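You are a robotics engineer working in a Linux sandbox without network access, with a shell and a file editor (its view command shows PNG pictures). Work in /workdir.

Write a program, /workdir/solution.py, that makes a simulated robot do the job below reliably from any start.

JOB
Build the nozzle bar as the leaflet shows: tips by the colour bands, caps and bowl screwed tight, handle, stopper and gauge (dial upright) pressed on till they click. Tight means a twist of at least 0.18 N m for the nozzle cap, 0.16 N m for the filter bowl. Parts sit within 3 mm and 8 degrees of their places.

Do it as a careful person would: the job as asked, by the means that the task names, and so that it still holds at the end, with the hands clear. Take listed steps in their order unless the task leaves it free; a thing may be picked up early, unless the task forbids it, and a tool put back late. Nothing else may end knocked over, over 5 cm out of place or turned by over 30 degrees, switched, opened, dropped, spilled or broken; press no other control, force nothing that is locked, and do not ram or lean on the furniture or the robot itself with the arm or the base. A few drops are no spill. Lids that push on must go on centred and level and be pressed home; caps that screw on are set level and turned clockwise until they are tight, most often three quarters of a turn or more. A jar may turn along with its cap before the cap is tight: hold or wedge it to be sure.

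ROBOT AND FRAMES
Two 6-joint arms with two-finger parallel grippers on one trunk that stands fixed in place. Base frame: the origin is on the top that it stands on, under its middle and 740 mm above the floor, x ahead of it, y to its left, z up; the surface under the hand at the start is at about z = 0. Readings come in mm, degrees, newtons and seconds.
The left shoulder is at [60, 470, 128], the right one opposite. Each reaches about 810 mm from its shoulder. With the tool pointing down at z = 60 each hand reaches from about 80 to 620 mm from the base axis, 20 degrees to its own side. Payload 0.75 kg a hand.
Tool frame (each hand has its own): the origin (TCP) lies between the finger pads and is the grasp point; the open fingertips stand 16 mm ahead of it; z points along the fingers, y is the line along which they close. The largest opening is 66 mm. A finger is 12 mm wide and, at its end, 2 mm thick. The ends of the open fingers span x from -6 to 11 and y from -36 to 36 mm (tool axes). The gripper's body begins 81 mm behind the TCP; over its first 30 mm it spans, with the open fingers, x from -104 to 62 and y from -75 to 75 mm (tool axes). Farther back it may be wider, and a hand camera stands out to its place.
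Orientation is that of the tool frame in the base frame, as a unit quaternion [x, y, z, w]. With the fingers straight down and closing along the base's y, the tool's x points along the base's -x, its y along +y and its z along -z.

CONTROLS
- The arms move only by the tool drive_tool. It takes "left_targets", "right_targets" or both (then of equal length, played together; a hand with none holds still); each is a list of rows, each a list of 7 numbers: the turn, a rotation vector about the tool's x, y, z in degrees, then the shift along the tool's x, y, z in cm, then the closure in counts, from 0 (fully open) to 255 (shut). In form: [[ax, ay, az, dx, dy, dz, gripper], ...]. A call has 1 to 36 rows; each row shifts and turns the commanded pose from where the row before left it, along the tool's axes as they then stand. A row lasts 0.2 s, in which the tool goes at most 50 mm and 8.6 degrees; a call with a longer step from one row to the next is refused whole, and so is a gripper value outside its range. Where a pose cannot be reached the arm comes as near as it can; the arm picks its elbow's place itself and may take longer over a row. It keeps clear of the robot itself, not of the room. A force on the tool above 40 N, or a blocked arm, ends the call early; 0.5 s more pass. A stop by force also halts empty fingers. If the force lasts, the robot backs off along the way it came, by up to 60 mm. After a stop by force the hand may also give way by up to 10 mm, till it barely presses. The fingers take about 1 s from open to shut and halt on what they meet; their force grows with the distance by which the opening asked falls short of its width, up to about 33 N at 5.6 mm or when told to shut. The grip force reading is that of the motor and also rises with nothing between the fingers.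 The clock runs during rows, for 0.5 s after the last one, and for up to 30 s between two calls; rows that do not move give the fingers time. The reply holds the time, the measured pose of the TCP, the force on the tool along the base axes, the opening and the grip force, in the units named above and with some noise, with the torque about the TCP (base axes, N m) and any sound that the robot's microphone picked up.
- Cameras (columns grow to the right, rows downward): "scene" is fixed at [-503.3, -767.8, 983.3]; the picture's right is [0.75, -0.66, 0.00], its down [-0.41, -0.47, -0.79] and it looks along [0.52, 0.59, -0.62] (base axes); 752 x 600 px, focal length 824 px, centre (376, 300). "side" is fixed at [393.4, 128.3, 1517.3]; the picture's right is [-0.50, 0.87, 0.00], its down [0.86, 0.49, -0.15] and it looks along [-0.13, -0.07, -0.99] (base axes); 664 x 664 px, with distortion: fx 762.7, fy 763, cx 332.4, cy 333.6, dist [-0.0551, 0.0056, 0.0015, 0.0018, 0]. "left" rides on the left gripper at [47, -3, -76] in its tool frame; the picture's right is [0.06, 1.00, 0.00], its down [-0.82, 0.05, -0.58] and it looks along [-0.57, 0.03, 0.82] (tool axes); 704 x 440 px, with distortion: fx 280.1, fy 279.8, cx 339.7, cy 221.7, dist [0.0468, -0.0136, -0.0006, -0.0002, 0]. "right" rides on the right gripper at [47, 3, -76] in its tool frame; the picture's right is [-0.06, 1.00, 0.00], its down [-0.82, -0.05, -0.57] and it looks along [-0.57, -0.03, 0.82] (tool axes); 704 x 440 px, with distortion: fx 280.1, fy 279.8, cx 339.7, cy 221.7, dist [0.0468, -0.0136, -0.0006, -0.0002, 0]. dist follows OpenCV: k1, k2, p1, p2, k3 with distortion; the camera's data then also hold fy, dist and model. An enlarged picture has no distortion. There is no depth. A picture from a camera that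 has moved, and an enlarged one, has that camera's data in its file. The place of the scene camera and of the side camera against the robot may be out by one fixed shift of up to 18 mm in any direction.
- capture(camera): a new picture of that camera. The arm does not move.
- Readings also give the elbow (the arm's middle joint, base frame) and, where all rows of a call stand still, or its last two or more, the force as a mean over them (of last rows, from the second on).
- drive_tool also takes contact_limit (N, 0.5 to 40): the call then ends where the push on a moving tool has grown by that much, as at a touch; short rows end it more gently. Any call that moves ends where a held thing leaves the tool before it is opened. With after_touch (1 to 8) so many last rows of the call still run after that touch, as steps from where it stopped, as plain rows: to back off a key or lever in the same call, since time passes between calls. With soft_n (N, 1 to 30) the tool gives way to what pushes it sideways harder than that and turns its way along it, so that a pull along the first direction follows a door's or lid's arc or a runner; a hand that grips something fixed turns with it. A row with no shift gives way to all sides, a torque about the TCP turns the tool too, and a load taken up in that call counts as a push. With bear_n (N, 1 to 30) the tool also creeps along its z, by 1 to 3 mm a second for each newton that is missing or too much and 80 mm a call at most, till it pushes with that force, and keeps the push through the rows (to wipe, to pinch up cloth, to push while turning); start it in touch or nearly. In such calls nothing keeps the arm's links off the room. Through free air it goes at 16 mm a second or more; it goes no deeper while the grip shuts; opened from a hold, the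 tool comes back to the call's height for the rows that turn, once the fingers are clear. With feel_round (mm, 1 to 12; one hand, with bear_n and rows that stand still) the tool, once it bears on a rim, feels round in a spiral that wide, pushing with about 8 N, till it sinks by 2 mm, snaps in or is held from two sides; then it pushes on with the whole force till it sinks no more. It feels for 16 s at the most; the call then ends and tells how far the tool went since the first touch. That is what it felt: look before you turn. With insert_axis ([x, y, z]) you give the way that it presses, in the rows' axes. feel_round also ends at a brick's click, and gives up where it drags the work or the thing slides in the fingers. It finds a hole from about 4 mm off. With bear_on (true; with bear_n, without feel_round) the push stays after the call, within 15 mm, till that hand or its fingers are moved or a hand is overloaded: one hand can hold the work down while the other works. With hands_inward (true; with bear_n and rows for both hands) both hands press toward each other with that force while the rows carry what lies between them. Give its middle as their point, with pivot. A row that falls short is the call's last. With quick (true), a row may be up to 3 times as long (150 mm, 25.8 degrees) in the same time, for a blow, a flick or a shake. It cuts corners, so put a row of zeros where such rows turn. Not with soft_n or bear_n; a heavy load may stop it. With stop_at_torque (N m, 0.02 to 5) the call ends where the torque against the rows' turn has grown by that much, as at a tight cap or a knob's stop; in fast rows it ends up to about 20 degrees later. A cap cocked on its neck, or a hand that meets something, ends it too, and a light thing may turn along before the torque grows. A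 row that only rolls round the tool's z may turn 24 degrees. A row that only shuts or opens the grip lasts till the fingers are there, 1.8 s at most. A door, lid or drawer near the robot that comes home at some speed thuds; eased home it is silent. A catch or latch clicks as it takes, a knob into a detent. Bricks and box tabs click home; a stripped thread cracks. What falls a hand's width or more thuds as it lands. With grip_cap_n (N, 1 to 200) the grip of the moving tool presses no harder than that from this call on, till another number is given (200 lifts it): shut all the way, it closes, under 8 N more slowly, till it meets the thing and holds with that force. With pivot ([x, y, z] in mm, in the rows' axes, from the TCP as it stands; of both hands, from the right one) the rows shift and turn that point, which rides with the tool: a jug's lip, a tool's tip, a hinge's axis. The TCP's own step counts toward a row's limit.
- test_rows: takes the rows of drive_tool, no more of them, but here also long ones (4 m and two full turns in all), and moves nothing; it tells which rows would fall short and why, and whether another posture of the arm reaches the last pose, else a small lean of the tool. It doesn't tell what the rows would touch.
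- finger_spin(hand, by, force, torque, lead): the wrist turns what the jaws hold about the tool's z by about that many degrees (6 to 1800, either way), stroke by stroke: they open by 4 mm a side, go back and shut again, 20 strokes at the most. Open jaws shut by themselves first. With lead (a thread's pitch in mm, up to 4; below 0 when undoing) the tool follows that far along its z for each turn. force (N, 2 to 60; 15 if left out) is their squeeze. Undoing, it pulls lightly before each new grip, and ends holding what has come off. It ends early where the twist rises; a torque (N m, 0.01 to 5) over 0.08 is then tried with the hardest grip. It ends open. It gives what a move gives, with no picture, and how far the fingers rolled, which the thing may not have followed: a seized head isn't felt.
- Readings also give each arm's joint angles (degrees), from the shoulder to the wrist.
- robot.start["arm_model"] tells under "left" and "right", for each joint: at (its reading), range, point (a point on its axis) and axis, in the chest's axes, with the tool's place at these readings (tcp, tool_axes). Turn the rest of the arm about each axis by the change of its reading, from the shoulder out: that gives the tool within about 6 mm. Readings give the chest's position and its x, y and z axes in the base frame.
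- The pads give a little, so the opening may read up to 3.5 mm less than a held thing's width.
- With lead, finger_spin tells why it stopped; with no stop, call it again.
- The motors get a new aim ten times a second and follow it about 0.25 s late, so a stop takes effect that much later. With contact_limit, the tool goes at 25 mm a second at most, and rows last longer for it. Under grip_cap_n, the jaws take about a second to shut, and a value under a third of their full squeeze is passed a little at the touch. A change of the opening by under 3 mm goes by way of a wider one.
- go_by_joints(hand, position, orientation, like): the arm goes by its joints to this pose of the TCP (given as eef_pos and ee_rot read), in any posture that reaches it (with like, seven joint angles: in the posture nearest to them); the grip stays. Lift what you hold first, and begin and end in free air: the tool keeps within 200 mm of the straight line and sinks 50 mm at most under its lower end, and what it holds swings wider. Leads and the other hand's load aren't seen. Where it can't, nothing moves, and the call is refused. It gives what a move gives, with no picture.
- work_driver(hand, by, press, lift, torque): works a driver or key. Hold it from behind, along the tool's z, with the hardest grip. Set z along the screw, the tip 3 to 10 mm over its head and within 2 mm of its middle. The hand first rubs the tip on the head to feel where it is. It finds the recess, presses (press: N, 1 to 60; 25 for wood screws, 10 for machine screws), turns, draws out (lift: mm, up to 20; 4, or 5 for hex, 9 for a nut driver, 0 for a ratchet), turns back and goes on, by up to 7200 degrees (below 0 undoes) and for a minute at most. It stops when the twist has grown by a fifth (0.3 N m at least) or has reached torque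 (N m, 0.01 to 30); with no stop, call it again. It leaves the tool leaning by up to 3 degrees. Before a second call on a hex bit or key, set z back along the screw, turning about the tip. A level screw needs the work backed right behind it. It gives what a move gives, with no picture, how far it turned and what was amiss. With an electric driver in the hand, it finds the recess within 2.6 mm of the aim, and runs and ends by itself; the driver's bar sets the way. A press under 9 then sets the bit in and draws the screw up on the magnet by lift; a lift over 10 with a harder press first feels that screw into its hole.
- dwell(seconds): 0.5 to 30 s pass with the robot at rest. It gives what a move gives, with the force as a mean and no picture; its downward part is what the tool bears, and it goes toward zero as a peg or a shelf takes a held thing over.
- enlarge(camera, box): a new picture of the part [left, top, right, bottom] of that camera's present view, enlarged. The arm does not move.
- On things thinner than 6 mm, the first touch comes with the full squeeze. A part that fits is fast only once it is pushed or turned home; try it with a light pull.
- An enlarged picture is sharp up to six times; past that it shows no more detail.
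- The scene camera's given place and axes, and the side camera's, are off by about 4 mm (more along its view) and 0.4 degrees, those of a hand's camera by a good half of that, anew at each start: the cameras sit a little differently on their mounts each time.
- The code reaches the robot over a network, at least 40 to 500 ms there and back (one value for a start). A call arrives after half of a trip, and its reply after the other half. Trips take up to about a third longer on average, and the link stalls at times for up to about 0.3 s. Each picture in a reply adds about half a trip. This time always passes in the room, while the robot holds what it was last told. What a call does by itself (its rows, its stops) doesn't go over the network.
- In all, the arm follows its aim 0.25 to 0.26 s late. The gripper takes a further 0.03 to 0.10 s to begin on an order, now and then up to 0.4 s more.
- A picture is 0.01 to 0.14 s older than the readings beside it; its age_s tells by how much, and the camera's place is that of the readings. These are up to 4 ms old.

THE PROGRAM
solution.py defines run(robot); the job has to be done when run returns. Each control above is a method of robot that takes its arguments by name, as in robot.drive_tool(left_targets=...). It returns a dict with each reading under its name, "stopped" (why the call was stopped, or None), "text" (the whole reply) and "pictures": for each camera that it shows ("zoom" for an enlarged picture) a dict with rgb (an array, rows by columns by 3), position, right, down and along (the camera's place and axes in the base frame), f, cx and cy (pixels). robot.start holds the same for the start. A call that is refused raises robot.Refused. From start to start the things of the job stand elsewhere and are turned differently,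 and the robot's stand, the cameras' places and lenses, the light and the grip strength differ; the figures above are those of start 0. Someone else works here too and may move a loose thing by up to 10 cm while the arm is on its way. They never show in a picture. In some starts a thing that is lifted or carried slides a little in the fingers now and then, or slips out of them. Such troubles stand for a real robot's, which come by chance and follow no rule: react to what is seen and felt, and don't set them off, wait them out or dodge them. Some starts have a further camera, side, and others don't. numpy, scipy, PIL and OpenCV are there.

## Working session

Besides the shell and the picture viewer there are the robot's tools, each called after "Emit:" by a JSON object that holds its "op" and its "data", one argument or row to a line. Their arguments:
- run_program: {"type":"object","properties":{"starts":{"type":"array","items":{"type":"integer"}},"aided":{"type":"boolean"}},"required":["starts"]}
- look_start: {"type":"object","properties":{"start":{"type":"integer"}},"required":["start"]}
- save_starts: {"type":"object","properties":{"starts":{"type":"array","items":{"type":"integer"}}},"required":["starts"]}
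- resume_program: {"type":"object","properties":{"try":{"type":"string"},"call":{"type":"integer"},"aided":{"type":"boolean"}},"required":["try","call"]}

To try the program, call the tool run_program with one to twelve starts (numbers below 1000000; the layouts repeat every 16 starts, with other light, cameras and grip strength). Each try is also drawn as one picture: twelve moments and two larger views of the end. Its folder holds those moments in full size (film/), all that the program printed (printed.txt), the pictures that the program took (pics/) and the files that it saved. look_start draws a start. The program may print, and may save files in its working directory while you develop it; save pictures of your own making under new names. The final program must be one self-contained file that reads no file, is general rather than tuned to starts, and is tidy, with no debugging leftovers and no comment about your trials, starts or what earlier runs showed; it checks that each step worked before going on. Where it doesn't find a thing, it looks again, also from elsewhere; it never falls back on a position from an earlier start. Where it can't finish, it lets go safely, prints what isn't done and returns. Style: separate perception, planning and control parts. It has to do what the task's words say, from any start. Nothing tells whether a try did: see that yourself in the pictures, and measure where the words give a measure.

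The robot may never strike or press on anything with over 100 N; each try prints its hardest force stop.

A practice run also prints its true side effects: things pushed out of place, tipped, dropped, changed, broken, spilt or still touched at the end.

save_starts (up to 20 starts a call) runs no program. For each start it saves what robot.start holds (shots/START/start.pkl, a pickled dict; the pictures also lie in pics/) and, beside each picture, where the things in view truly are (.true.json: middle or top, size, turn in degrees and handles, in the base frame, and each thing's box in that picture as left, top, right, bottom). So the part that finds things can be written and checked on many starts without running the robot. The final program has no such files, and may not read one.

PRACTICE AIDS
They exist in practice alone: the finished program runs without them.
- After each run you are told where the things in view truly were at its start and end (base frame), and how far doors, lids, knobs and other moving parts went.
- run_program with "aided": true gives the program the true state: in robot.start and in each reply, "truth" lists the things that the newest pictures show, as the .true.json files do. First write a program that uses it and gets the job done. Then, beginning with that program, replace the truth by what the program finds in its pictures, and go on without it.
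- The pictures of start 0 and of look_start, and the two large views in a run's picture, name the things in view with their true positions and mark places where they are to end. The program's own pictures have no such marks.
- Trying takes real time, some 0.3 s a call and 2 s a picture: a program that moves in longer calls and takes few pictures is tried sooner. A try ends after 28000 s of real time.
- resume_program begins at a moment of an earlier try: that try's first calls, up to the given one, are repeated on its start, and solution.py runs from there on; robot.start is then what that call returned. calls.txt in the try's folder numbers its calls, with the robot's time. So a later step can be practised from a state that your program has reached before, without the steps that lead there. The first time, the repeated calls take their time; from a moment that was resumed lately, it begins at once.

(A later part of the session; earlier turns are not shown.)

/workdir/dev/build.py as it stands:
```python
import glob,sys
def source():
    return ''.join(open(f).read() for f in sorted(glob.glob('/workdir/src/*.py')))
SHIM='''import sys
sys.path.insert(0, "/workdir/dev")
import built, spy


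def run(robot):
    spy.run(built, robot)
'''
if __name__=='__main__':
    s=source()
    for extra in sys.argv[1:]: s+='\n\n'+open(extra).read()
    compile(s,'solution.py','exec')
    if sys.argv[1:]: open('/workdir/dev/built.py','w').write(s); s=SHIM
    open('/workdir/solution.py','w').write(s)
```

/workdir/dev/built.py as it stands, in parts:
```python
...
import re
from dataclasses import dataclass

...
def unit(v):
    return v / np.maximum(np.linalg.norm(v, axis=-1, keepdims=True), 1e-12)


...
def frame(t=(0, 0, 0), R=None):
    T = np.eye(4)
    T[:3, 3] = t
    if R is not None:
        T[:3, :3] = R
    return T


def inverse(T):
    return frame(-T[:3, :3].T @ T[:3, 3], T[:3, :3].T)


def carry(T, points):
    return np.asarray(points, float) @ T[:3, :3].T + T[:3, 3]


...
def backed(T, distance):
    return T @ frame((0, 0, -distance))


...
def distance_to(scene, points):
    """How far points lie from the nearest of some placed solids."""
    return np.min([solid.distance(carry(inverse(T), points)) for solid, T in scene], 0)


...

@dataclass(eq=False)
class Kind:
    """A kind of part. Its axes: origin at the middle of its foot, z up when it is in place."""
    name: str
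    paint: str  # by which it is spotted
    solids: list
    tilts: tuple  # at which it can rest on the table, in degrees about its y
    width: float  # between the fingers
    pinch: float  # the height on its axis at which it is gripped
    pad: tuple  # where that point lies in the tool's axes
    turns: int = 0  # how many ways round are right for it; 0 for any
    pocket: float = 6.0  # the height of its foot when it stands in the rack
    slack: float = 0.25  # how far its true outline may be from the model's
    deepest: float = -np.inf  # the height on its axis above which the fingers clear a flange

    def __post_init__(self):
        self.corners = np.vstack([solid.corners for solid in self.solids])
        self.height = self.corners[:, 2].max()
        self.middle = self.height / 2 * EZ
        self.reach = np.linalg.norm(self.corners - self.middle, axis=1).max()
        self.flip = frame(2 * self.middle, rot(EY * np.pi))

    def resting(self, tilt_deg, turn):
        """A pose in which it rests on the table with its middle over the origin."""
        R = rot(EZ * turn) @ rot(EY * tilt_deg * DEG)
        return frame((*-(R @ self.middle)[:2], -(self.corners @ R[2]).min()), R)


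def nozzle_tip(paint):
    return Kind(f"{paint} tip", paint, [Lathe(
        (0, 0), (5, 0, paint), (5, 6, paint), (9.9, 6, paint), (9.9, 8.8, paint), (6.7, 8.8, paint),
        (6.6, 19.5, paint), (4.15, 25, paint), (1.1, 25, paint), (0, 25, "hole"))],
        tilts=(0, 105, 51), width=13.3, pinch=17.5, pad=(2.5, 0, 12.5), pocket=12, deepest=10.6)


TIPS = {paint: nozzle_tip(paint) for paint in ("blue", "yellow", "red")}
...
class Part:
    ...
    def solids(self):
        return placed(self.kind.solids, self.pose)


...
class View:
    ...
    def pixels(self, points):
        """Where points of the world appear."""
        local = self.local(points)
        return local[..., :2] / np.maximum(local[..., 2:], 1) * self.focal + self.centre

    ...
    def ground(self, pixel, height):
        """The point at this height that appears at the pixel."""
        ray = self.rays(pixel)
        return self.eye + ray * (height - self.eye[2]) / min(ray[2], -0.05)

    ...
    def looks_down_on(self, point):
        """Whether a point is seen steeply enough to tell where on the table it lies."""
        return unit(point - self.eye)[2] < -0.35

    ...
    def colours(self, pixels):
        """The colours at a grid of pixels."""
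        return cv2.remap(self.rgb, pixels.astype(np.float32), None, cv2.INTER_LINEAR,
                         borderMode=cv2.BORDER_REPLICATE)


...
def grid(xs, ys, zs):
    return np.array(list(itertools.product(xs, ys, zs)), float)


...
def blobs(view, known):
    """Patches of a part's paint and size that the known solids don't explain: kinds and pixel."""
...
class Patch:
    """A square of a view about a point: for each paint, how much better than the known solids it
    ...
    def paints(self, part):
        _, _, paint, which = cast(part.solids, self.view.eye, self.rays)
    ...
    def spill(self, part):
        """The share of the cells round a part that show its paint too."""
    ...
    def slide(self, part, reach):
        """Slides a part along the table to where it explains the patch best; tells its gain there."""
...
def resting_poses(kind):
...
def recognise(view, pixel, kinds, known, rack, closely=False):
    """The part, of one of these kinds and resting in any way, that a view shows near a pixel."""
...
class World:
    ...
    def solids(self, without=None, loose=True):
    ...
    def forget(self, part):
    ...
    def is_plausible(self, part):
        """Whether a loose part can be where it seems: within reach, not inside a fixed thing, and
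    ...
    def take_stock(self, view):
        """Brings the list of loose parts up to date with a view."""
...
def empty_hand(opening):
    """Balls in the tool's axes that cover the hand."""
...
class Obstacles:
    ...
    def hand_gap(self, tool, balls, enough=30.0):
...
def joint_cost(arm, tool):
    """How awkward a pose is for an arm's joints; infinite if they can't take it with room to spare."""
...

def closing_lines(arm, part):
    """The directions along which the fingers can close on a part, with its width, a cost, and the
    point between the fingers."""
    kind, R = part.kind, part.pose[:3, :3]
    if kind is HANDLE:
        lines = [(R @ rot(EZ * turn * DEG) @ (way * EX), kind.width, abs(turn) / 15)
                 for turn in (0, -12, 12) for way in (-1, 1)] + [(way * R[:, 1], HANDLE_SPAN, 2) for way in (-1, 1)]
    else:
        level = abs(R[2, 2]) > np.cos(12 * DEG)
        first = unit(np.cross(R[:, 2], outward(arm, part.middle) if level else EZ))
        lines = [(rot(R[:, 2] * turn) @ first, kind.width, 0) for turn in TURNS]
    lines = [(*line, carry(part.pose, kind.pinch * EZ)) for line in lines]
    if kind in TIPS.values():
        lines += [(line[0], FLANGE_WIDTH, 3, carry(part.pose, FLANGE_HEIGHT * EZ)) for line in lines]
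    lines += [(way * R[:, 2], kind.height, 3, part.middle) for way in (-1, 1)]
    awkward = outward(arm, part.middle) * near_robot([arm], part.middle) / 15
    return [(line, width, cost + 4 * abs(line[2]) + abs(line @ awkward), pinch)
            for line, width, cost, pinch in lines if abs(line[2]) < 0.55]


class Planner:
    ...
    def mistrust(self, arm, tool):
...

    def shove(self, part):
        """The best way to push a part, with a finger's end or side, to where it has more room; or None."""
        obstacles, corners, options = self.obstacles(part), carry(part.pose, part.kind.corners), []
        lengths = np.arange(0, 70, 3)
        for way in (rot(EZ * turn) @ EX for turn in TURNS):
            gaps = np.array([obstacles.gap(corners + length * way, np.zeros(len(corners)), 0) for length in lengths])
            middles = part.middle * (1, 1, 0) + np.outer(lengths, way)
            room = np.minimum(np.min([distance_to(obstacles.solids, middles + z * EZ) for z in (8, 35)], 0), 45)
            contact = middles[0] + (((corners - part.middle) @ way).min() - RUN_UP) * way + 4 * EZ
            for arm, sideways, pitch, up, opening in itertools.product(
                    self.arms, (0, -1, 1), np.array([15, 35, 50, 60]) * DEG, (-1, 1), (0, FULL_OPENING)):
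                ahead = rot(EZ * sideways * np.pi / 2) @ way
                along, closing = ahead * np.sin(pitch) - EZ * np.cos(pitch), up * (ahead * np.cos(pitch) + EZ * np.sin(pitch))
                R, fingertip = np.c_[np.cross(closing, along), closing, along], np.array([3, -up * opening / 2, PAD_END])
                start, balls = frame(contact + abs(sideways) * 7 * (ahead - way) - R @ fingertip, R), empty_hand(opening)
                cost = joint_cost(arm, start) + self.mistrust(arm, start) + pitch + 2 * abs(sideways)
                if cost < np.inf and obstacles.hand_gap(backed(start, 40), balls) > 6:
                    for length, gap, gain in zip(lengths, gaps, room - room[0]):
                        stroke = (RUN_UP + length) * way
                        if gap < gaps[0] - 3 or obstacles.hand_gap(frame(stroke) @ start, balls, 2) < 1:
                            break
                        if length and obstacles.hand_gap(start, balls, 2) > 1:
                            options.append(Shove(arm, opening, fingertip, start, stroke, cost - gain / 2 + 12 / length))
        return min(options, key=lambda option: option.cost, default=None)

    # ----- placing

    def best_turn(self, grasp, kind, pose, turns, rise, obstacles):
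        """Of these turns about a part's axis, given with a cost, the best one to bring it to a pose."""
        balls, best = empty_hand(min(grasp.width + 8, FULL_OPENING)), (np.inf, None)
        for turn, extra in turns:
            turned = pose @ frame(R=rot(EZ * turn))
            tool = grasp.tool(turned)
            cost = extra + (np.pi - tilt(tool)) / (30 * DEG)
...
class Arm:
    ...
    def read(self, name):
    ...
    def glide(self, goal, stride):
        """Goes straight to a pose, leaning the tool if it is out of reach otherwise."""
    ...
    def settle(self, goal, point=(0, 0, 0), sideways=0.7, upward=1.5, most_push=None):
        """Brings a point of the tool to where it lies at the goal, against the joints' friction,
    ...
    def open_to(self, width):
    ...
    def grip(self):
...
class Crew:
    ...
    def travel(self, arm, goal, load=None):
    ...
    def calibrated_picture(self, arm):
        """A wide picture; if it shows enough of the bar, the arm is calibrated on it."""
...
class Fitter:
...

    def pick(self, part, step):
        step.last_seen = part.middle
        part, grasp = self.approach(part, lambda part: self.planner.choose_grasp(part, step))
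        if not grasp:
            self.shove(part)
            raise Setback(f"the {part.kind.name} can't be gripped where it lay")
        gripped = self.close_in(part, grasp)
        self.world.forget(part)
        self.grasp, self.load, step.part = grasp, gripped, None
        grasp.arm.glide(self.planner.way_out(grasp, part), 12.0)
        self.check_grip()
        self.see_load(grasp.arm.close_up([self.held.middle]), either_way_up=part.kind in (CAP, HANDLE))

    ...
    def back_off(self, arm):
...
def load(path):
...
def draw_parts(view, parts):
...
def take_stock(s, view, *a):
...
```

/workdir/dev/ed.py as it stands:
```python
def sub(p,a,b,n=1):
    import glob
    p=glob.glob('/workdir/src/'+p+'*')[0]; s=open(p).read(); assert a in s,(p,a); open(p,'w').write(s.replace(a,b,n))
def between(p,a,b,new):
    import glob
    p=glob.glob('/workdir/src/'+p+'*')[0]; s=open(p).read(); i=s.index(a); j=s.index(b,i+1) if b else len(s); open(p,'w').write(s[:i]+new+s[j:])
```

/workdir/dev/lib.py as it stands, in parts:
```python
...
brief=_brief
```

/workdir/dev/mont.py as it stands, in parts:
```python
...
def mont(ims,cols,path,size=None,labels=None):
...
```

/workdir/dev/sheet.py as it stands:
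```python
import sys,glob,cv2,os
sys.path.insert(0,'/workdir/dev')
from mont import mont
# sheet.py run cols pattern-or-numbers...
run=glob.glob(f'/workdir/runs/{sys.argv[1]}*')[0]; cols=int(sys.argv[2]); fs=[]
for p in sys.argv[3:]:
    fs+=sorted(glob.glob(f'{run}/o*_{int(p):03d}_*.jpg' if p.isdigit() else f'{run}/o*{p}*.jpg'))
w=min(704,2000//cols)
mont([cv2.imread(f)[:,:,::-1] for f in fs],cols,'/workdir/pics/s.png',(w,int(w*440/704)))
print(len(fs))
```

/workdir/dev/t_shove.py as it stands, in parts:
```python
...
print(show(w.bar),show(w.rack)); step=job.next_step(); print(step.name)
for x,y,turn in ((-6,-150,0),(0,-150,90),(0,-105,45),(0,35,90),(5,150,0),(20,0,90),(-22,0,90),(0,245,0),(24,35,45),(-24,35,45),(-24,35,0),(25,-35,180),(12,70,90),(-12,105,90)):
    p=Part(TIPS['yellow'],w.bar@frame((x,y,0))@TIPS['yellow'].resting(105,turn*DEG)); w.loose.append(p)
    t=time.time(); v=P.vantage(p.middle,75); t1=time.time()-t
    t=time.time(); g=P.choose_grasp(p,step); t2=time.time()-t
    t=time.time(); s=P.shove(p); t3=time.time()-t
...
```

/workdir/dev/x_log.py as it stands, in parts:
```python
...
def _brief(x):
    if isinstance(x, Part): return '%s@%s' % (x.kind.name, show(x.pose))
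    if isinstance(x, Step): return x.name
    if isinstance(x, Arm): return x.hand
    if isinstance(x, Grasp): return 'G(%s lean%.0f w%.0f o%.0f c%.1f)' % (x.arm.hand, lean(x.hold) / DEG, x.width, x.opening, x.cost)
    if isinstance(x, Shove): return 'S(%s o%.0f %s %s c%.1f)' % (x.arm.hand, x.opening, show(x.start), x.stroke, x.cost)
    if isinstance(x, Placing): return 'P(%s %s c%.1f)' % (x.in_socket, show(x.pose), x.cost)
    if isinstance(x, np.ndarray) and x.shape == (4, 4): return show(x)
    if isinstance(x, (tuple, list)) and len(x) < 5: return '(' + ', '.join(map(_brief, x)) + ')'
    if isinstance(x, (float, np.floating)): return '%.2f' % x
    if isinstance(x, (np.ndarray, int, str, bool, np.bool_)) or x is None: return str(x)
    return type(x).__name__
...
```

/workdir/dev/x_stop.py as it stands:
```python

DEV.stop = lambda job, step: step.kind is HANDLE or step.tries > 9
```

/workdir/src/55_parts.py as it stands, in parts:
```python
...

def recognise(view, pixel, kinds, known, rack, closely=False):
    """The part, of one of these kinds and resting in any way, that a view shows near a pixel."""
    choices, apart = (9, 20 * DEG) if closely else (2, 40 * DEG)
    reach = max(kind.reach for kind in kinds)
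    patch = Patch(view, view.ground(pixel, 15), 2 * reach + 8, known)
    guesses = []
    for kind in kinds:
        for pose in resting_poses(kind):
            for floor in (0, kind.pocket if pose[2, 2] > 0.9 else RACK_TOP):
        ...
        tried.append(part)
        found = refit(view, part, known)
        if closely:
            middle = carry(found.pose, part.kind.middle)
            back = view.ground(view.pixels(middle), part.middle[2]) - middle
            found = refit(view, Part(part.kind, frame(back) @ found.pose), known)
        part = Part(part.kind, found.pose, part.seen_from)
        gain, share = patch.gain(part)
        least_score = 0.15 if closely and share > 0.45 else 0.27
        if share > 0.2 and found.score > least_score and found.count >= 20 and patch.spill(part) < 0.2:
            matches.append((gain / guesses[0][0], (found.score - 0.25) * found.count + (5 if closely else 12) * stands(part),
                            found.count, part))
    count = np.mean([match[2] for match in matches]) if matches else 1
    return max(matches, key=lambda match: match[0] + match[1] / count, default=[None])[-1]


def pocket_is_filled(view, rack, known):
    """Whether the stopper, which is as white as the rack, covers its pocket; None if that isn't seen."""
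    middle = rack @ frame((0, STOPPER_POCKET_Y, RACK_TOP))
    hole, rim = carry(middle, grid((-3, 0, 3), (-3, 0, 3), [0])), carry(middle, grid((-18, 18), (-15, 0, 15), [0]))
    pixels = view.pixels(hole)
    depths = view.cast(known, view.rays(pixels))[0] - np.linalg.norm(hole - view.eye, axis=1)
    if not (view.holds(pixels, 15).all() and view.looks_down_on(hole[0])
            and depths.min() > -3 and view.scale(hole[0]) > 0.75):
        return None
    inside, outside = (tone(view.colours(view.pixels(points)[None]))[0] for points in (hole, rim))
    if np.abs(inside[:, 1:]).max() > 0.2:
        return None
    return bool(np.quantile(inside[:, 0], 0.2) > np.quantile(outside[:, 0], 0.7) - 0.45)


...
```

```bash
cd /workdir/dev && python3 lg.py '027*61' 160 330 | grep -v 'move \|look_at \[' | cut -c1-175 | head -70
```

```text
[163 254] ==== ADVANCE yellow tip 3 try 3
[168 268] stock 004 1.1s 12 new ['cap@[180.5 -260.4 0.] t0.1 y0.0'] lost []
[171 282] stock 006 0.9s 13 new ['cap@[44.8 -248.2 16.1] t87.4 y-21.5'] lost []
[176 299] stock 010 0.4s 13 new ['cap@[46.7 -264.2 0.3] t0.1 y0.0'] lost ['cap@[44.8 -248.2 16.1] t87.4 y-21.5']
[231 486] stock 050 0.7s 15 new ['strainer@[136.2 -360.9 0.3] t0.4 y-0.0', 'yellow tip@[310.2 -116.2 13.1] t106.3 y-87.5'] lost []
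[231 486] choose_grasp None
[234 491] examine 053 yellow tip@[315.4 -116.7 12.2] t107.8 y-82.9 moved [3.5 -0.8 -1.3]
[234 491] choose_grasp None
[234 491] shove yellow tip@[315.4 -116.7 12.2] t107.8 y-82.9
[234 491] shove S(right o66 [306.3 -102.1 40.] t130.0 y-90.0 [24. 0. 0.] c-4.2)
[238 501] settle miss [-0.8 0.2 -0.1] F [-1.3 -2.2 0.6]
yellow tip 3: the yellow tip can't be gripped where it lay
[240 506] recover yellow tip 3
[241 508] look_at (309.26, -104.27, 19.50) 150
[243 512] ==== ADVANCE yellow tip 3 try 4
[243 512] choose_grasp None
[246 516] examine 059 yellow tip@[332.5 -114.1 12.1] t105.8 y-73.0 moved [-0.8 2.8 0.4]
[246 516] choose_grasp None
[246 516] shove yellow tip@[332.5 -114.1 12.1] t105.8 y-73.0
[246 516] shove S(right o66 [319.2 -108.3 28.7] t165.0 y105.0 [-11.6 -3.1 0.] c5.2)
[250 527] settle miss [0.7 -0.7 0.9] F [0.7 0.1 0.5]
yellow tip 3: the yellow tip can't be gripped where it lay
[252 530] recover yellow tip 3
[253 532] look_at (330.71, -105.09, 19.50) 150
[255 534] ==== ADVANCE yellow tip 3 try 5
[255 534] choose_grasp None
[258 540] examine 065 yellow tip@[331.5 -114.4 12.1] t106.1 y-73.8 moved [5. 1.2 -0.1]
[258 540] choose_grasp None
[258 540] shove yellow tip@[331.5 -114.4 12.1] t106.1 y-73.8
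[258 540] shove S(right o66 [320.3 -97.2 28.7] t165.0 y-105.0 [-11.6 3.1 0.] c5.9)
[262 552] settle miss [-0.1 -0.2 -0.3] F [-0.2 1.2 1.4]
yellow tip 3: the yellow tip can't be gripped where it lay
[264 555] recover yellow tip 3
[265 557] look_at (324.07, -103.87, 19.50) 150
[267 561] ==== ADVANCE yellow tip 3 try 6
[267 561] choose_grasp None
[271 574] examine 071 yellow tip@[330.7 -114. 12.] t105.7 y-73.4 moved [4.9 -1.1 -0.]
[271 574] choose_grasp None
[271 574] shove yellow tip@[330.7 -114. 12.] t105.7 y-73.4
[271 574] shove S(right o66 [321.7 -105.3 40.] t130.0 y90.0 [9. 0. 0.] c4.7) (1.0s)
[277 596] settle miss [-0.1 0. -0.5] F [-0.9 -0.7 1.9]
yellow tip 3: the yellow tip can't be gripped where it lay
[279 600] recover yellow tip 3
[280 602] look_at (323.30, -101.12, 19.50) 150
[282 606] ==== ADVANCE yellow tip 3 try 7
[282 606] choose_grasp None
[285 608] examine 077 yellow tip@[329.2 -113.6 13.2] t113.4 y-73.1 moved [-4. -0. -0.4]
[285 608] choose_grasp None
[285 608] shove yellow tip@[329.2 -113.6 13.2] t113.4 y-73.1
[285 608] shove S(left o66 [320.5 -105.3 40.] t130.0 y90.0 [9. 0. 0.] c4.6) (1.0s)
[292 630] settle miss [-0.6 -0.5 1.9] F [-0.3 -5.2 6.5]
yellow tip 3: the yellow tip can't be gripped where it lay
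[294 634] recover yellow tip 3
[295 636] look_at (331.21, -102.25, 19.50) 150
[298 646] ==== ADVANCE yellow tip 3 try 8
[298 646] choose_grasp None
[301 653] examine 083 None moved None
yellow tip 3: the yellow tip isn't where it was
[301 653] recover yellow tip 3
[302 656] look_at (330.23, -102.29, 19.50) 150
[304 661] ==== ADVANCE yellow tip 3 try 9
[309 677] stock 089 0.6s 15 new ['yellow tip@[327.9 -114. 11.9] t105.2 y-87.9'] lost []
[309 677] choose_grasp None
[313 691] examine 092 None moved None
yellow tip 3: the yellow tip isn't where it was
[313 691] recover yellow tip 3
[314 694] look_at (327.04, -102.01, 19.50) 150
[317 705] ==== ADVANCE yellow tip 3 try 10
```

```bash
cd /workdir/dev && python3 - <<'EOF'
from ed import *
between('65','''@dataclass
class Shove:''','''def closing_lines''','''@dataclass
class Shove:
    """A way to move a part along the table: pushed by a fingertip, or pinched at its edge and dragged."""
    arm: "Arm"
    start: np.ndarray  # the tool's pose
    opening: float
    pinches: bool
    cost: float
    stroke: np.ndarray = None


def pushes(arm, corners, way):
    """Poses from which the lower one of the fingers pushes the part with these corners along a way."""
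    middle = corners.mean(0)
    contact = (middle + (((corners - middle) @ way).min() - RUN_UP) * way) * (1, 1, 0) + 3 * EZ
    for pitch, up, opening in itertools.product(np.array([15, 35, 50, 55, 60]) * DEG, (-1, 1), (0, FULL_OPENING)):
        along, closing = way * np.sin(pitch) - EZ * np.cos(pitch), up * (way * np.cos(pitch) + EZ * np.sin(pitch))
        R = np.c_[np.cross(closing, along), closing, along]
        yield Shove(arm, frame(contact - R @ (3, -up * opening / 2, PAD_END), R), opening, False, pitch)


def drags(arm, corners, way):
    """Poses in which the pads catch the edge of the part with these corners that faces along a way."""
    for pitch, side, offset in itertools.product(PITCHES[5:], (-1, 1), np.arange(4, 30, 3)):
        along, closing = -way * np.sin(pitch) - EZ * np.cos(pitch), side * np.cross(EZ, way)
        R = np.c_[np.cross(closing, along), closing, along]
        start = frame((corners.mean(0) + offset * way) * (1, 1, 0) - R @ (2, 0, PAD_END), R)
        start[2, 3] += 1.5 - carry(start, grid(PAD_XS, [0], [PAD_END]))[:, 2].min()
        x, y, z = carry(inverse(start), corners).T
        bite = np.min([x - PAD_XS[0], PAD_XS[1] - x, PAD_END - z], 0).max()
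        if bite > 2.5 and np.abs(y).max() < FULL_OPENING / 2 - 2:
            yield Shove(arm, start, min(round(2 * np.abs(y).max()) + 12, FULL_OPENING), True, offset / 2 - bite)


''')
between('65','''    def shove(self''','''    # ----- placing''','''    def shove(self, part):
        """The best way to move a part that can't be gripped to where it has more room, or None."""
        obstacles, corners, options = self.obstacles(part), carry(part.pose, part.kind.corners), []
        lengths = np.arange(0, 50, 2)
        for arm, way in itertools.product(self.arms, [rot(EZ * turn) @ EX for turn in TURNS]):
            gaps = np.array([obstacles.gap(corners + length * way, np.zeros(len(corners)), 0) for length in lengths])
            middles = part.middle * (1, 1, 0) + np.outer(lengths, way)
            room = np.minimum(np.min([distance_to(obstacles.solids, middles + z * EZ) for z in (8, 35)], 0), 45)
            for shove in itertools.chain(pushes(arm, corners, way), drags(arm, corners, way)):
                start, balls = shove.start, empty_hand(shove.opening)
                cost = shove.cost + joint_cost(arm, start) + self.mistrust(arm, start)
                if (cost == np.inf or obstacles.hand_gap(backed(start, 40), balls, 6) < 5
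                        or obstacles.hand_gap(start, empty_hand(10) if shove.pinches else balls, 1) < 0):
                    continue
                for length, gap, gain in zip(lengths, gaps, room - room[0]):
                    stroke = (length + RUN_UP * (not shove.pinches)) * way
                    if gap < gaps[0] - 3 or obstacles.hand_gap(frame(stroke) @ start, balls, 1) < 0:
                        break
                    if length >= 10:
                        options.append(replace(shove, stroke=stroke, cost=cost - gain / 2))
        return min(options, key=lambda option: option.cost, default=None)

''')
sub('00','from dataclasses import dataclass','from dataclasses import dataclass, replace')
between('80','''    def shove(self''','''    def pick(self''','''    def shove(self, part):
        """Moves a loose part out of a tight place, if that can be done."""
        shove = self.planner.shove(part) if part in self.world.loose else None
        self.world.forget(part)
        if not shove:
            return
        arm, start = shove.arm, shove.start
        self.planner.failures.append((arm, start))
        self.crew.travel(arm, backed(start, 40))
        arm.open_to(shove.opening)
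        self.crew.calibrated_picture(arm)
        arm.glide(backed(start, 8), 10.0)
        arm.settle(start, (0, 0, PAD_END), sideways=1.2, upward=1.5)
        if shove.pinches:
            arm.grip()
        arm.glide(frame(shove.stroke) @ start, 10.0)
        arm.open_to(shove.opening)
        self.back_off(arm)
        self.world.loose.append(Part(part.kind, frame(shove.stroke) @ part.pose))

''')
EOF
sed -i "s/return 'S(%s o%.0f %s %s c%.1f)' % (x.arm.hand,/return 'S(%s o%.0f %s %s c%.1f)' % (x.arm.hand + ' pinch' * x.pinches,/" x_log.py
sed -i "s/    t=time.time(); g=P.choose_grasp(p,step); t2=time.time()-t/    t=time.time(); g=len(P.grasps(p,P.obstacles(p))); t2=time.time()-t/; s/(12,70,90),/(12,70,90),(14,-148,105),/" t_shove.py; python3 t_shove.py
```

```text
[315.  45.   0.] t0.0 y0.0 [190.93  49.07   0.  ] t0.0 y0.2
yellow tip 3
(-6, -150, 0) 0 0.0 S(left pinch o32 [ 294.5  -105.     20.38] t135.0 y180.0 [-48.   0.   0.] c-27.7) 1.7
(0, -150, 90) 0 0.0 S(right o66 [ 304.35 -102.11   39.61] t125.0 y-90.0 [34.  0.  0.] c-11.7) 1.5
(0, -105, 45) 0 0.0 S(left pinch o36 [294.53 -60.08  20.38] t135.0 y180.0 [-48.   0.   0.] c-22.5) 1.6
(0, 35, 90) 0 0.0 None 1.5
(5, 150, 0) 0 0.0 S(left pinch o32 [339.15 195.    20.47] t162.0 y0.0 [42.  0.  0.] c-15.2) 1.5
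(20, 0, 90) 0 0.3 S(left pinch o39 [343.81  44.89  20.02] t167.0 y0.0 [14.  0.  0.] c-9.3) 1.6
(-22, 0, 90) 0 0.3 S(left pinch o39 [287.19  44.89  20.02] t167.0 y180.0 [-36.   0.   0.] c-23.3) 2.5
(0, 245, 0) 0 0.0 None 1.3
(24, 35, 45) 0 0.3 S(left pinch o36 [344.73  79.92  20.02] t167.0 y0.0 [22.  0.  0.] c-15.4) 1.6
(-24, 35, 45) 0 0.3 S(left pinch o38 [282.26  82.24  20.82] t156.0 y165.0 [-34.77   9.32   0.  ] c-22.5) 2.5
(-24, 35, 0) 37 0.4 S(left pinch o35 [279.89  73.65  20.82] t142.0 y-150.0 [-34.64 -20.     0.  ] c-22.4) 2.5
(25, -35, 180) 12 0.3 None 1.5
(12, 70, 90) 0 0.0 S(left pinch o39 [340.26 114.89  20.47] t162.0 y0.0 [24.  0.  0.] c-11.5) 1.5
(14, -148, 105) 0 0.0 S(right o66 [ 319.61 -100.1    39.61] t125.0 y-90.0 [18.  0.  0.] c-4.2) 1.5
(-12, 105, 90) 0 0.0 S(left pinch o39 [290.29 149.89  20.82] t142.0 y180.0 [-48.   0.   0.] c-26.1) 1.6
```

```bash
cd /workdir/dev && grep -A1 'look_at .*6\. *\] 110' ../runs/027_start61/log.txt | cut -c1-120; grep -A4 'look_at .*6\. *\] 110' ../runs/027_start61/log.txt | grep stock | cut -c1-60; python3 build.py x_log.py x_stop.py; python3 sheet.py '027*61' 2 $(grep -A4 'look_at .*6\. *\] 110' ../runs/027_start61/log.txt | grep -o 'stock [0-9]*' | cut -c7-) 53 83
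```

```text
[171 282] look_at [315. -30.   6.] 110 None
[171 282]  move left [290. 440. 260.] t180.0 y180.0
--
[176 299] look_at [315. 120.   6.] 110 None
[176 299]  move right [ 290. -440.  260.] t180.0 y180.0
--
[205 403] look_at [ 315. -180.    6.] 110 None
[205 403]  move left [290. 440. 260.] t180.0 y180.0
--
[221 453] look_at [315. 270.   6.] 110 None
[221 453]  move left [223.7 270.   67.8] t128.0 y180.0 None
[224 462]  stock 044 0.6s 13 new [] lost []
3
```

View /workdir/pics/s.png

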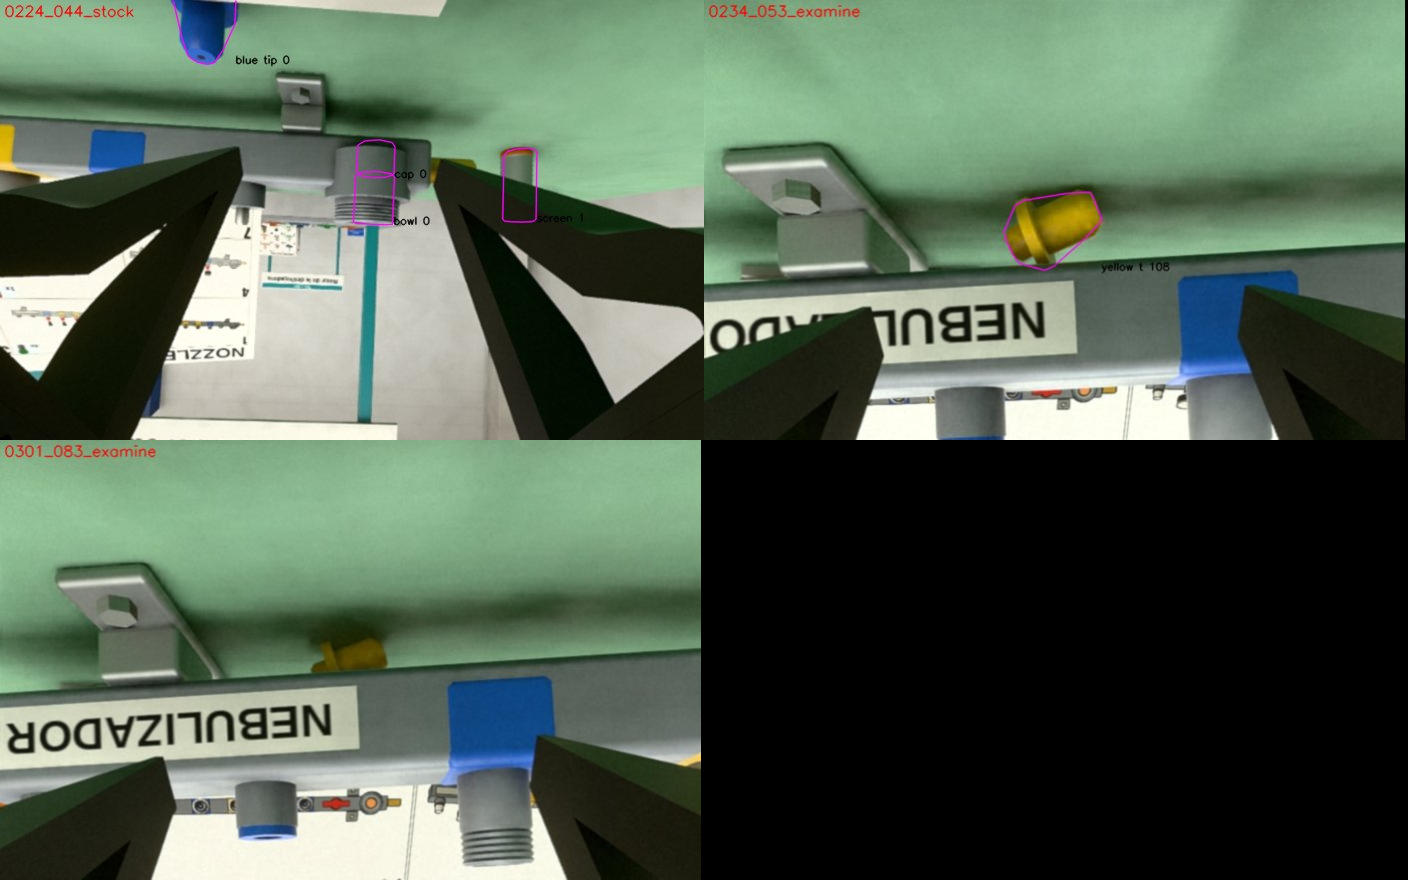

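```bash
cd /workdir/dev && python3 - <<'EOF'
from ed import *
sub('40','''        return unit(point - self.eye)[2] < -0.35''','''        return self.eye[2] - point[2] > 0.38 * np.linalg.norm(point - self.eye) - 35''')
EOF
cat > t_s.py <<'EOF'
from lib import *
ims=[]
for f in sorted(glob.glob('../runs/027_start61/f*_stock.pkl')):
    w,view=load(f)
    if view.eye[2]>130: continue
    old=list(w.loose); w.take_stock(view); p=np.array([309,-104,9.])
    print(f[-20:],view.eye,view.looks_down_on(p),view.pixels(p),[brief(p) for p in w.loose if p not in old and p.kind.paint=='yellow'],[(k[0].name,px.round()) for k,px in blobs(view,w.solids(loose=False))])
    ims.append(draw_parts(view,w.loose))
    if len(ims)==3: break
mont([ims[0],ims[2]],2,'/workdir/pics/s.png',(704,440))
EOF
python3 t_s.py
```

```text
/f0174_008_stock.pkl [136.28 -29.44  69.72] True [225.84 134.44] [] [('nozzle cap', array([656., 110.])), ('nozzle cap', array([467., 116.])), ('yellow tip', array([224., 133.]))]
/f0179_012_stock.pkl [164.52 212.15  77.34] False [117.59 157.13] [] [('nozzle cap', array([685.,  38.])), ('nozzle cap', array([468.,  81.])), ('red tip', array([37., 30.]))]
/f0208_034_stock.pkl [ 136.86 -178.14   74.41] True [474.63 119.08] [] [('nozzle cap', array([443., 112.])), ('nozzle cap', array([337., 119.])), ('red tip', array([ 28., 138.])), ('yellow tip', array([474., 119.]))]
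```

View /workdir/pics/s.png

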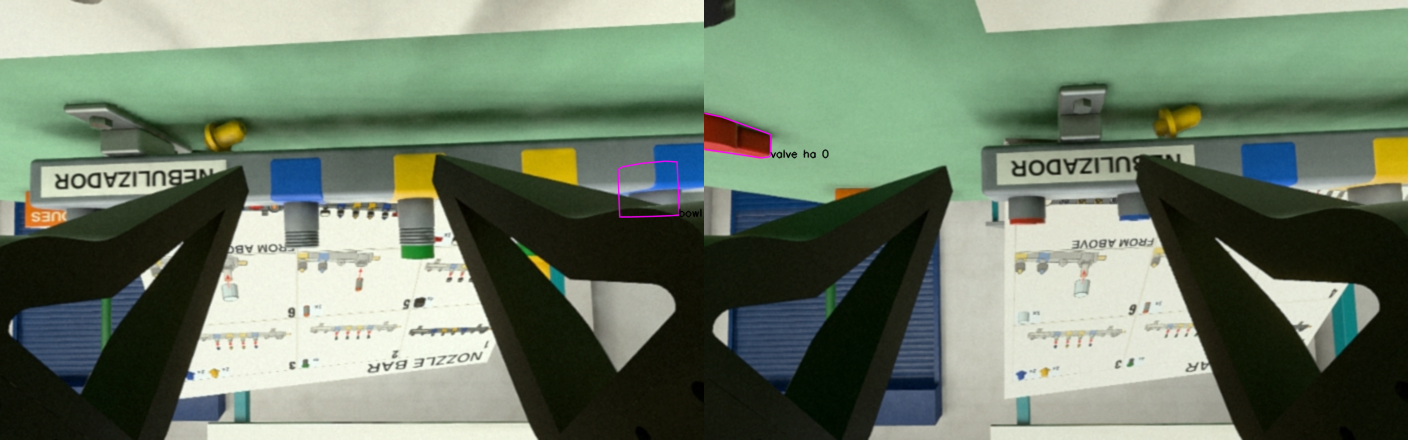

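```bash
cd /workdir/dev && cat > t_s.py <<'EOF'
from lib import *
_refit=refit
def refit(view,part,others,shift=2.5):
    r=_refit(view,part,others,shift); p=Part(part.kind,r.pose); pa=Patch(view,view.ground(PX,15),2*part.kind.reach+8,others)
    print('  ',brief(part),'->',brief(p),'score %.2f n %d'%(r.score,r.count),'gain',pa.gain(p),'spill',pa.spill(p),'plaus',w.is_plausible(p)); return r
for f,PX in (('f0174_008',np.array([224.,133])),('f0208_034',np.array([474.,119]))):
    w,view=load(f'../runs/027_start61/{f}_stock.pkl')
    print(brief(recognise(view,PX,[TIPS['yellow']],w.solids(),w.rack)))
EOF
python3 t_s.py
```

```text
None
None
```

```bash
cd /workdir/dev && cat >> t_s.py <<'EOF'
    known=w.solids(); k=TIPS['yellow']; pa=Patch(view,view.ground(PX,15),2*k.reach+8,known); print(view.ground(PX,15),pa.clear.mean(),pa.gains[PAINT['yellow']].max(),(pa.gains[PAINT['yellow']]>.3).sum())
    print(view.colours(PX[None,None]),[brief(p) for p in w.loose if np.linalg.norm(p.middle-(309,-104,9))<150])
    for pose in list(resting_poses(k))[:17:4]:
        pt=view.ground(PX,carry(pose,k.middle)[2]); p=Part(k,frame((*pt[:2],0))@pose); g=pa.slide(p,k.reach+6); print(g,brief(p),(pa.paints(p)>=0).sum())
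EOF
python3 t_s.py
```

```text
None
[289.59 -96.62  15.  ] 0.8850478967097043 0.9835899 122
[[[196.8 165.6  15.6]]] []
48.68854522705078 yellow tip@[ 310.67 -105.91    0.  ] t0.0 y0.0 146
91.23201751708984 yellow tip@[ 302.89 -115.62   11.84] t105.0 y-112.5 137
75.91544342041016 yellow tip@[ 318.48 -110.66   11.84] t105.0 y-22.5 138
69.29997253417969 yellow tip@[316.87 -95.41  11.84] t105.0 y67.5 133
82.30087280273438 yellow tip@[ 300.9  -103.56   11.84] t105.0 y157.5 133
None
[ 293.05 -111.19   15.  ] 0.8188254893794252 0.9847361 125
[[[141.6 117.6   2.4]]] []
48.70698547363281 yellow tip@[ 312.75 -102.99    0.  ] t0.0 y0.0 152
93.0719985961914 yellow tip@[ 305.25 -115.14   11.84] t105.0 y-112.5 148
84.60987091064453 yellow tip@[ 325.44 -106.8    11.84] t105.0 y-22.5 148
80.80612182617188 yellow tip@[314.3  -94.49  11.84] t105.0 y67.5 157
84.23619842529297 yellow tip@[302.93 -99.26  11.84] t105.0 y157.5 148
```

```bash
cd /workdir/dev && head -8 t_s.py | sed 's/^for f,PX/import lib; lib.refit=refit\nfor f,PX/' > t_s2.py && python3 t_s2.py
```

```text
   yellow tip@[ 316.87 -117.72   11.84] t105.0 y-67.5 -> yellow tip@[ 316.45 -117.23   11.34] t104.0 y-70.5 score 0.20 n 68 gain (np.float32(97.29458), np.float64(0.6900324720017453)) spill 0.0 plaus True
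   yellow tip@[ 302.89 -115.62   11.84] t105.0 y-112.5 -> yellow tip@[ 303.04 -114.81   12.13] t105.8 y-115.0 score 0.11 n 47 gain (np.float32(90.91397), np.float64(0.6636056273523039)) spill 0.013071895424836602 plaus True
None
   yellow tip@[ 309.87 -116.06   11.84] t105.0 y-90.0 -> yellow tip@[ 311.97 -116.05   13.64] t109.7 y-88.8 score 0.22 n 55 gain (np.float32(103.03538), np.float64(0.6604831891182141)) spill 0.0 plaus True
   yellow tip@[ 318.4  -112.53   11.84] t105.0 y-45.0 -> yellow tip@[ 318.9  -113.49   12.09] t102.6 y-46.7 score 0.20 n 57 gain (np.float32(101.89902), np.float64(0.6748279293641349)) spill 0.0 plaus True
None
```

```bash
cd /workdir/dev && python3 - <<'EOF'
from ed import *
sub('55','''0.15 if closely and share > 0.45 else 0.27''','''0.15 if share > (0.45 if closely else 0.6) else 0.27''')
EOF
cat > t_cmp.py <<'EOF'
import lib
from lib import *
# compare take_stock with the current recognise and with the backed-up one
new=lib.recognise; src=open('/workdir/src_bak_026/55_parts.py').read(); ns=dict(vars(lib)); exec(src[src.index('def recognise'):src.index('def pocket_is')],ns); old=ns['recognise']
n=0
for f in sorted(glob.glob('../runs/02[67]*/f*_stock.pkl'))[int(sys.argv[1])::4]:
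    res=[]
    for r in (old,new):
        lib.recognise=r; w,view=load(f); w.take_stock(view); res.append(w.loose)
    d=[brief(p) for p in res[1] if not any(q.kind is p.kind and np.linalg.norm(q.middle-p.middle)<8 for q in res[0])]; n+=1
    if d: print(f[8:],d)
print(n)
EOF
(python3 t_cmp.py 0 & python3 t_cmp.py 1; wait) 2>&1 | cut -c1-200; python3 build.py x_log.py x_stop.py
```

```text
026_start61/f0278_266_stock.pkl ['yellow tip@[309.89 -92.64  12.91] t105.9 y89.7']
027_start61/f0174_008_stock.pkl ['yellow tip@[ 313.44 -115.59   12.37] t104.1 y-69.9']
027_start61/f0194_024_stock.pkl ['yellow tip@[302.93 -93.71  11.84] t104.9 y112.6']
92
027_start61/f0208_034_stock.pkl ['yellow tip@[ 318.86 -113.64   12.02] t102.9 y-48.2']
92
```

Emit:
{"op": "resume_program", "data": {
  "try": "026_start61",
  "call": 162
}}

```text
start 61: the program ran to its end; ended at 421 s after 83 calls; force stops 0; side effects: none; picture: runs/028_start61/film.png
truly, at the start (base frame, mm): strainer middle [267.0, 152.0, 16.0], turned 179.0 degrees; strainer middle [214.0, 405.0, 16.0], turned 87.0 degrees; strainer middle [141.0, -360.0, 16.0], turned 146.0 degrees; strainer middle [294.0, 89.0, 16.0], turned 146.0 degrees; blue nozzle tip middle [231.0, 226.0, 13.0], turned 165.0 degrees; blue nozzle tip middle [133.0, -137.0, 13.0], turned -107.0 degrees; yellow nozzle tip middle [138.0, 162.0, 8.0], turned -41.0 degrees; yellow nozzle tip middle [245.0, -33.0, 13.0], turned -55.0 degrees; filter screen middle [379.0, 421.0, 29.0], turned 25.0 degrees; nozzle cap middle [186.0, 335.0, 12.0], turned -122.0 degrees; nozzle cap middle [383.0, 303.0, 12.0], turned -93.0 degrees; nozzle cap middle [187.0, -256.0, 12.0], turned 88.0 degrees; nozzle cap middle [55.0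, -262.0, 12.0], turned -87.0 degrees; filter bowl middle [507.0, 320.0, 30.0], turned -101.0 degrees; valve handle middle [299.0, -376.0, 8.0], turned 15.0 degrees; pressure gauge middle [125.0, 75.0, 20.0], turned -156.0 degrees
truly, at the end (base frame, mm): strainer middle [320.0, 80.0, 70.0], turned -162.0 degrees; strainer middle [214.0, 405.0, 16.0], turned 87.0 degrees; strainer middle [141.0, -360.0, 16.0], turned 146.0 degrees; strainer middle [320.0, 10.0, 70.0], turned 152.0 degrees; blue nozzle tip middle [231.0, 226.0, 13.0], turned 165.0 degrees; blue nozzle tip middle [133.0, -137.0, 13.0], turned -107.0 degrees; yellow nozzle tip middle [320.0, 80.0, 93.0], turned -40.0 degrees; yellow nozzle tip middle [353.0, -104.0, 8.0], turned -172.0 degrees; filter screen middle [379.0, 421.0, 29.0], turned 25.0 degrees; nozzle cap middle [186.0, 335.0, 12.0], turned -122.0 degrees; nozzle cap middle [383.0, 303.0, 12.0], turned -93.0 degrees; nozzle cap middle [187.0, -256.0, 12.0], turned 88.0 degrees; nozzle cap middle [55.0, -262.0, 12.0], turned -87.0 degrees; filter bowl middle [507.0, 320.0, 30.0], turned -101.0 degrees; valve handle middle [299.0, -376.0, 8.0], turned 15.0 degrees; pressure gauge middle [125.0, 75.0, 20.0], turned -156.0 degrees
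06:23:47 real 148 cpu 47 {'drive_tool': '54 72s sim 168', 'capture': '22 20s sim 0', 'enlarge': '7 9s sim 0'} yellow tip 3: the yellow tip can't be gripped where it lay | yellow tip 3: the yellow tip can't be gripped where it lay | yellow tip 3: the yellow tip can't be gripped where it lay | yellow tip 3: the yellow tip can't be gripped where it lay | yellow tip 3: the yellow tip can't be gripped where it lay | yellow tip 3: the yellow tip can't be gripped where it lay | yellow tip 3: the yellow tip can't be gripped where it lay
```

```bash
cd /workdir/dev && python3 lg.py '028*61' 160 330 | grep -v 'move \|look_at \|recover\|ADV\|choose_grasp None\|shove yel\|where it lay' | cut -c1-175 | head -40; python3 sheet.py '028*61' 3 examine
```

```text
[168 268] stock 004 1.3s 12 new ['cap@[181.1 -258.2 0.6] t0.2 y0.0'] lost []
[171 283] stock 006 1.1s 13 new ['cap@[42.4 -252.8 14.4] t86.3 y-21.7'] lost []
[174 294] stock 008 0.5s 14 new ['yellow tip@[314.7 -116.4 12.1] t104.3 y-70.0'] lost []
[177 297] examine 011 yellow tip@[314.7 -116.4 12.5] t108.2 y-72.3 moved [0.6 -0. -0.3]
[177 297] shove S(right pinch o39 [294.6 -105. 20.4] t135.0 y180.0 [-48. 0. 0.] c-23.0) (1.7s)
[187 312] settle miss [3.1 -2.2 1.1] F [-6.9 7.1 -4.8]
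[188 314] grip F [-7.1 8.4 -5.] z 19.3 open 0.0
[196 326] stock 014 0.1s 13 new [] lost ['yellow tip@[266.7 -116.4 12.5] t108.2 y-72.3']
[201 343] stock 018 0.8s 14 new ['yellow tip@[359.6 -99.3 10.7] t104.0 y-42.9'] lost []
[204 347] examine 021 yellow tip@[360.2 -100.7 10.8] t104.4 y-42.2 moved [-0.1 -0.1 -0.1]
[204 347] shove S(right o0 [353.1 -73.6 19.1] t165.0 y-15.0 [-4.1 -15.5 0.] c1.7) (1.7s)
[209 358] settle miss [-0.7 0.4 -0.8] F [2.4 4.5 -1.1]
[219 371] examine 027 yellow tip@[356.6 -110.7 11.3] t104.0 y-30.7 moved [0.4 -0. 0.3]
[219 371] shove None (1.8s)
[222 378] stock 029 0.9s 14 new ['yellow tip@[355.7 -110.9 10.9] t103.4 y-41.5'] lost []
[225 382] examine 032 yellow tip@[356.4 -110.4 11.7] t104.0 y-30.8 moved [0.3 0.2 0.6]
[225 382] shove None (1.8s)
[228 389] stock 034 0.9s 14 new ['yellow tip@[355.8 -111.3 11.1] t104.0 y-41.6'] lost []
[231 392] examine 037 yellow tip@[356.6 -110.6 11.4] t104.3 y-30.6 moved [0.2 0.2 0.3]
[231 392] shove None (1.8s)
[234 400] stock 039 0.9s 14 new ['yellow tip@[356.2 -111.4 11.] t103.5 y-41.8'] lost []
[237 403] examine 042 yellow tip@[356.6 -110.6 11.2] t104.3 y-30.7 moved [0.2 0.2 0.2]
[237 403] shove None (1.8s)
[240 410] stock 044 0.9s 14 new ['yellow tip@[356.4 -111.3 10.9] t103.3 y-41.5'] lost []
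[243 414] examine 047 yellow tip@[356.6 -110.6 11.2] t104.5 y-30.8 moved [0.2 0.2 0.2]
[243 414] shove None (1.7s)
[246 421] stock 049 0.8s 14 new ['yellow tip@[356.4 -111.4 10.9] t103.3 y-41.6'] lost []
7
```

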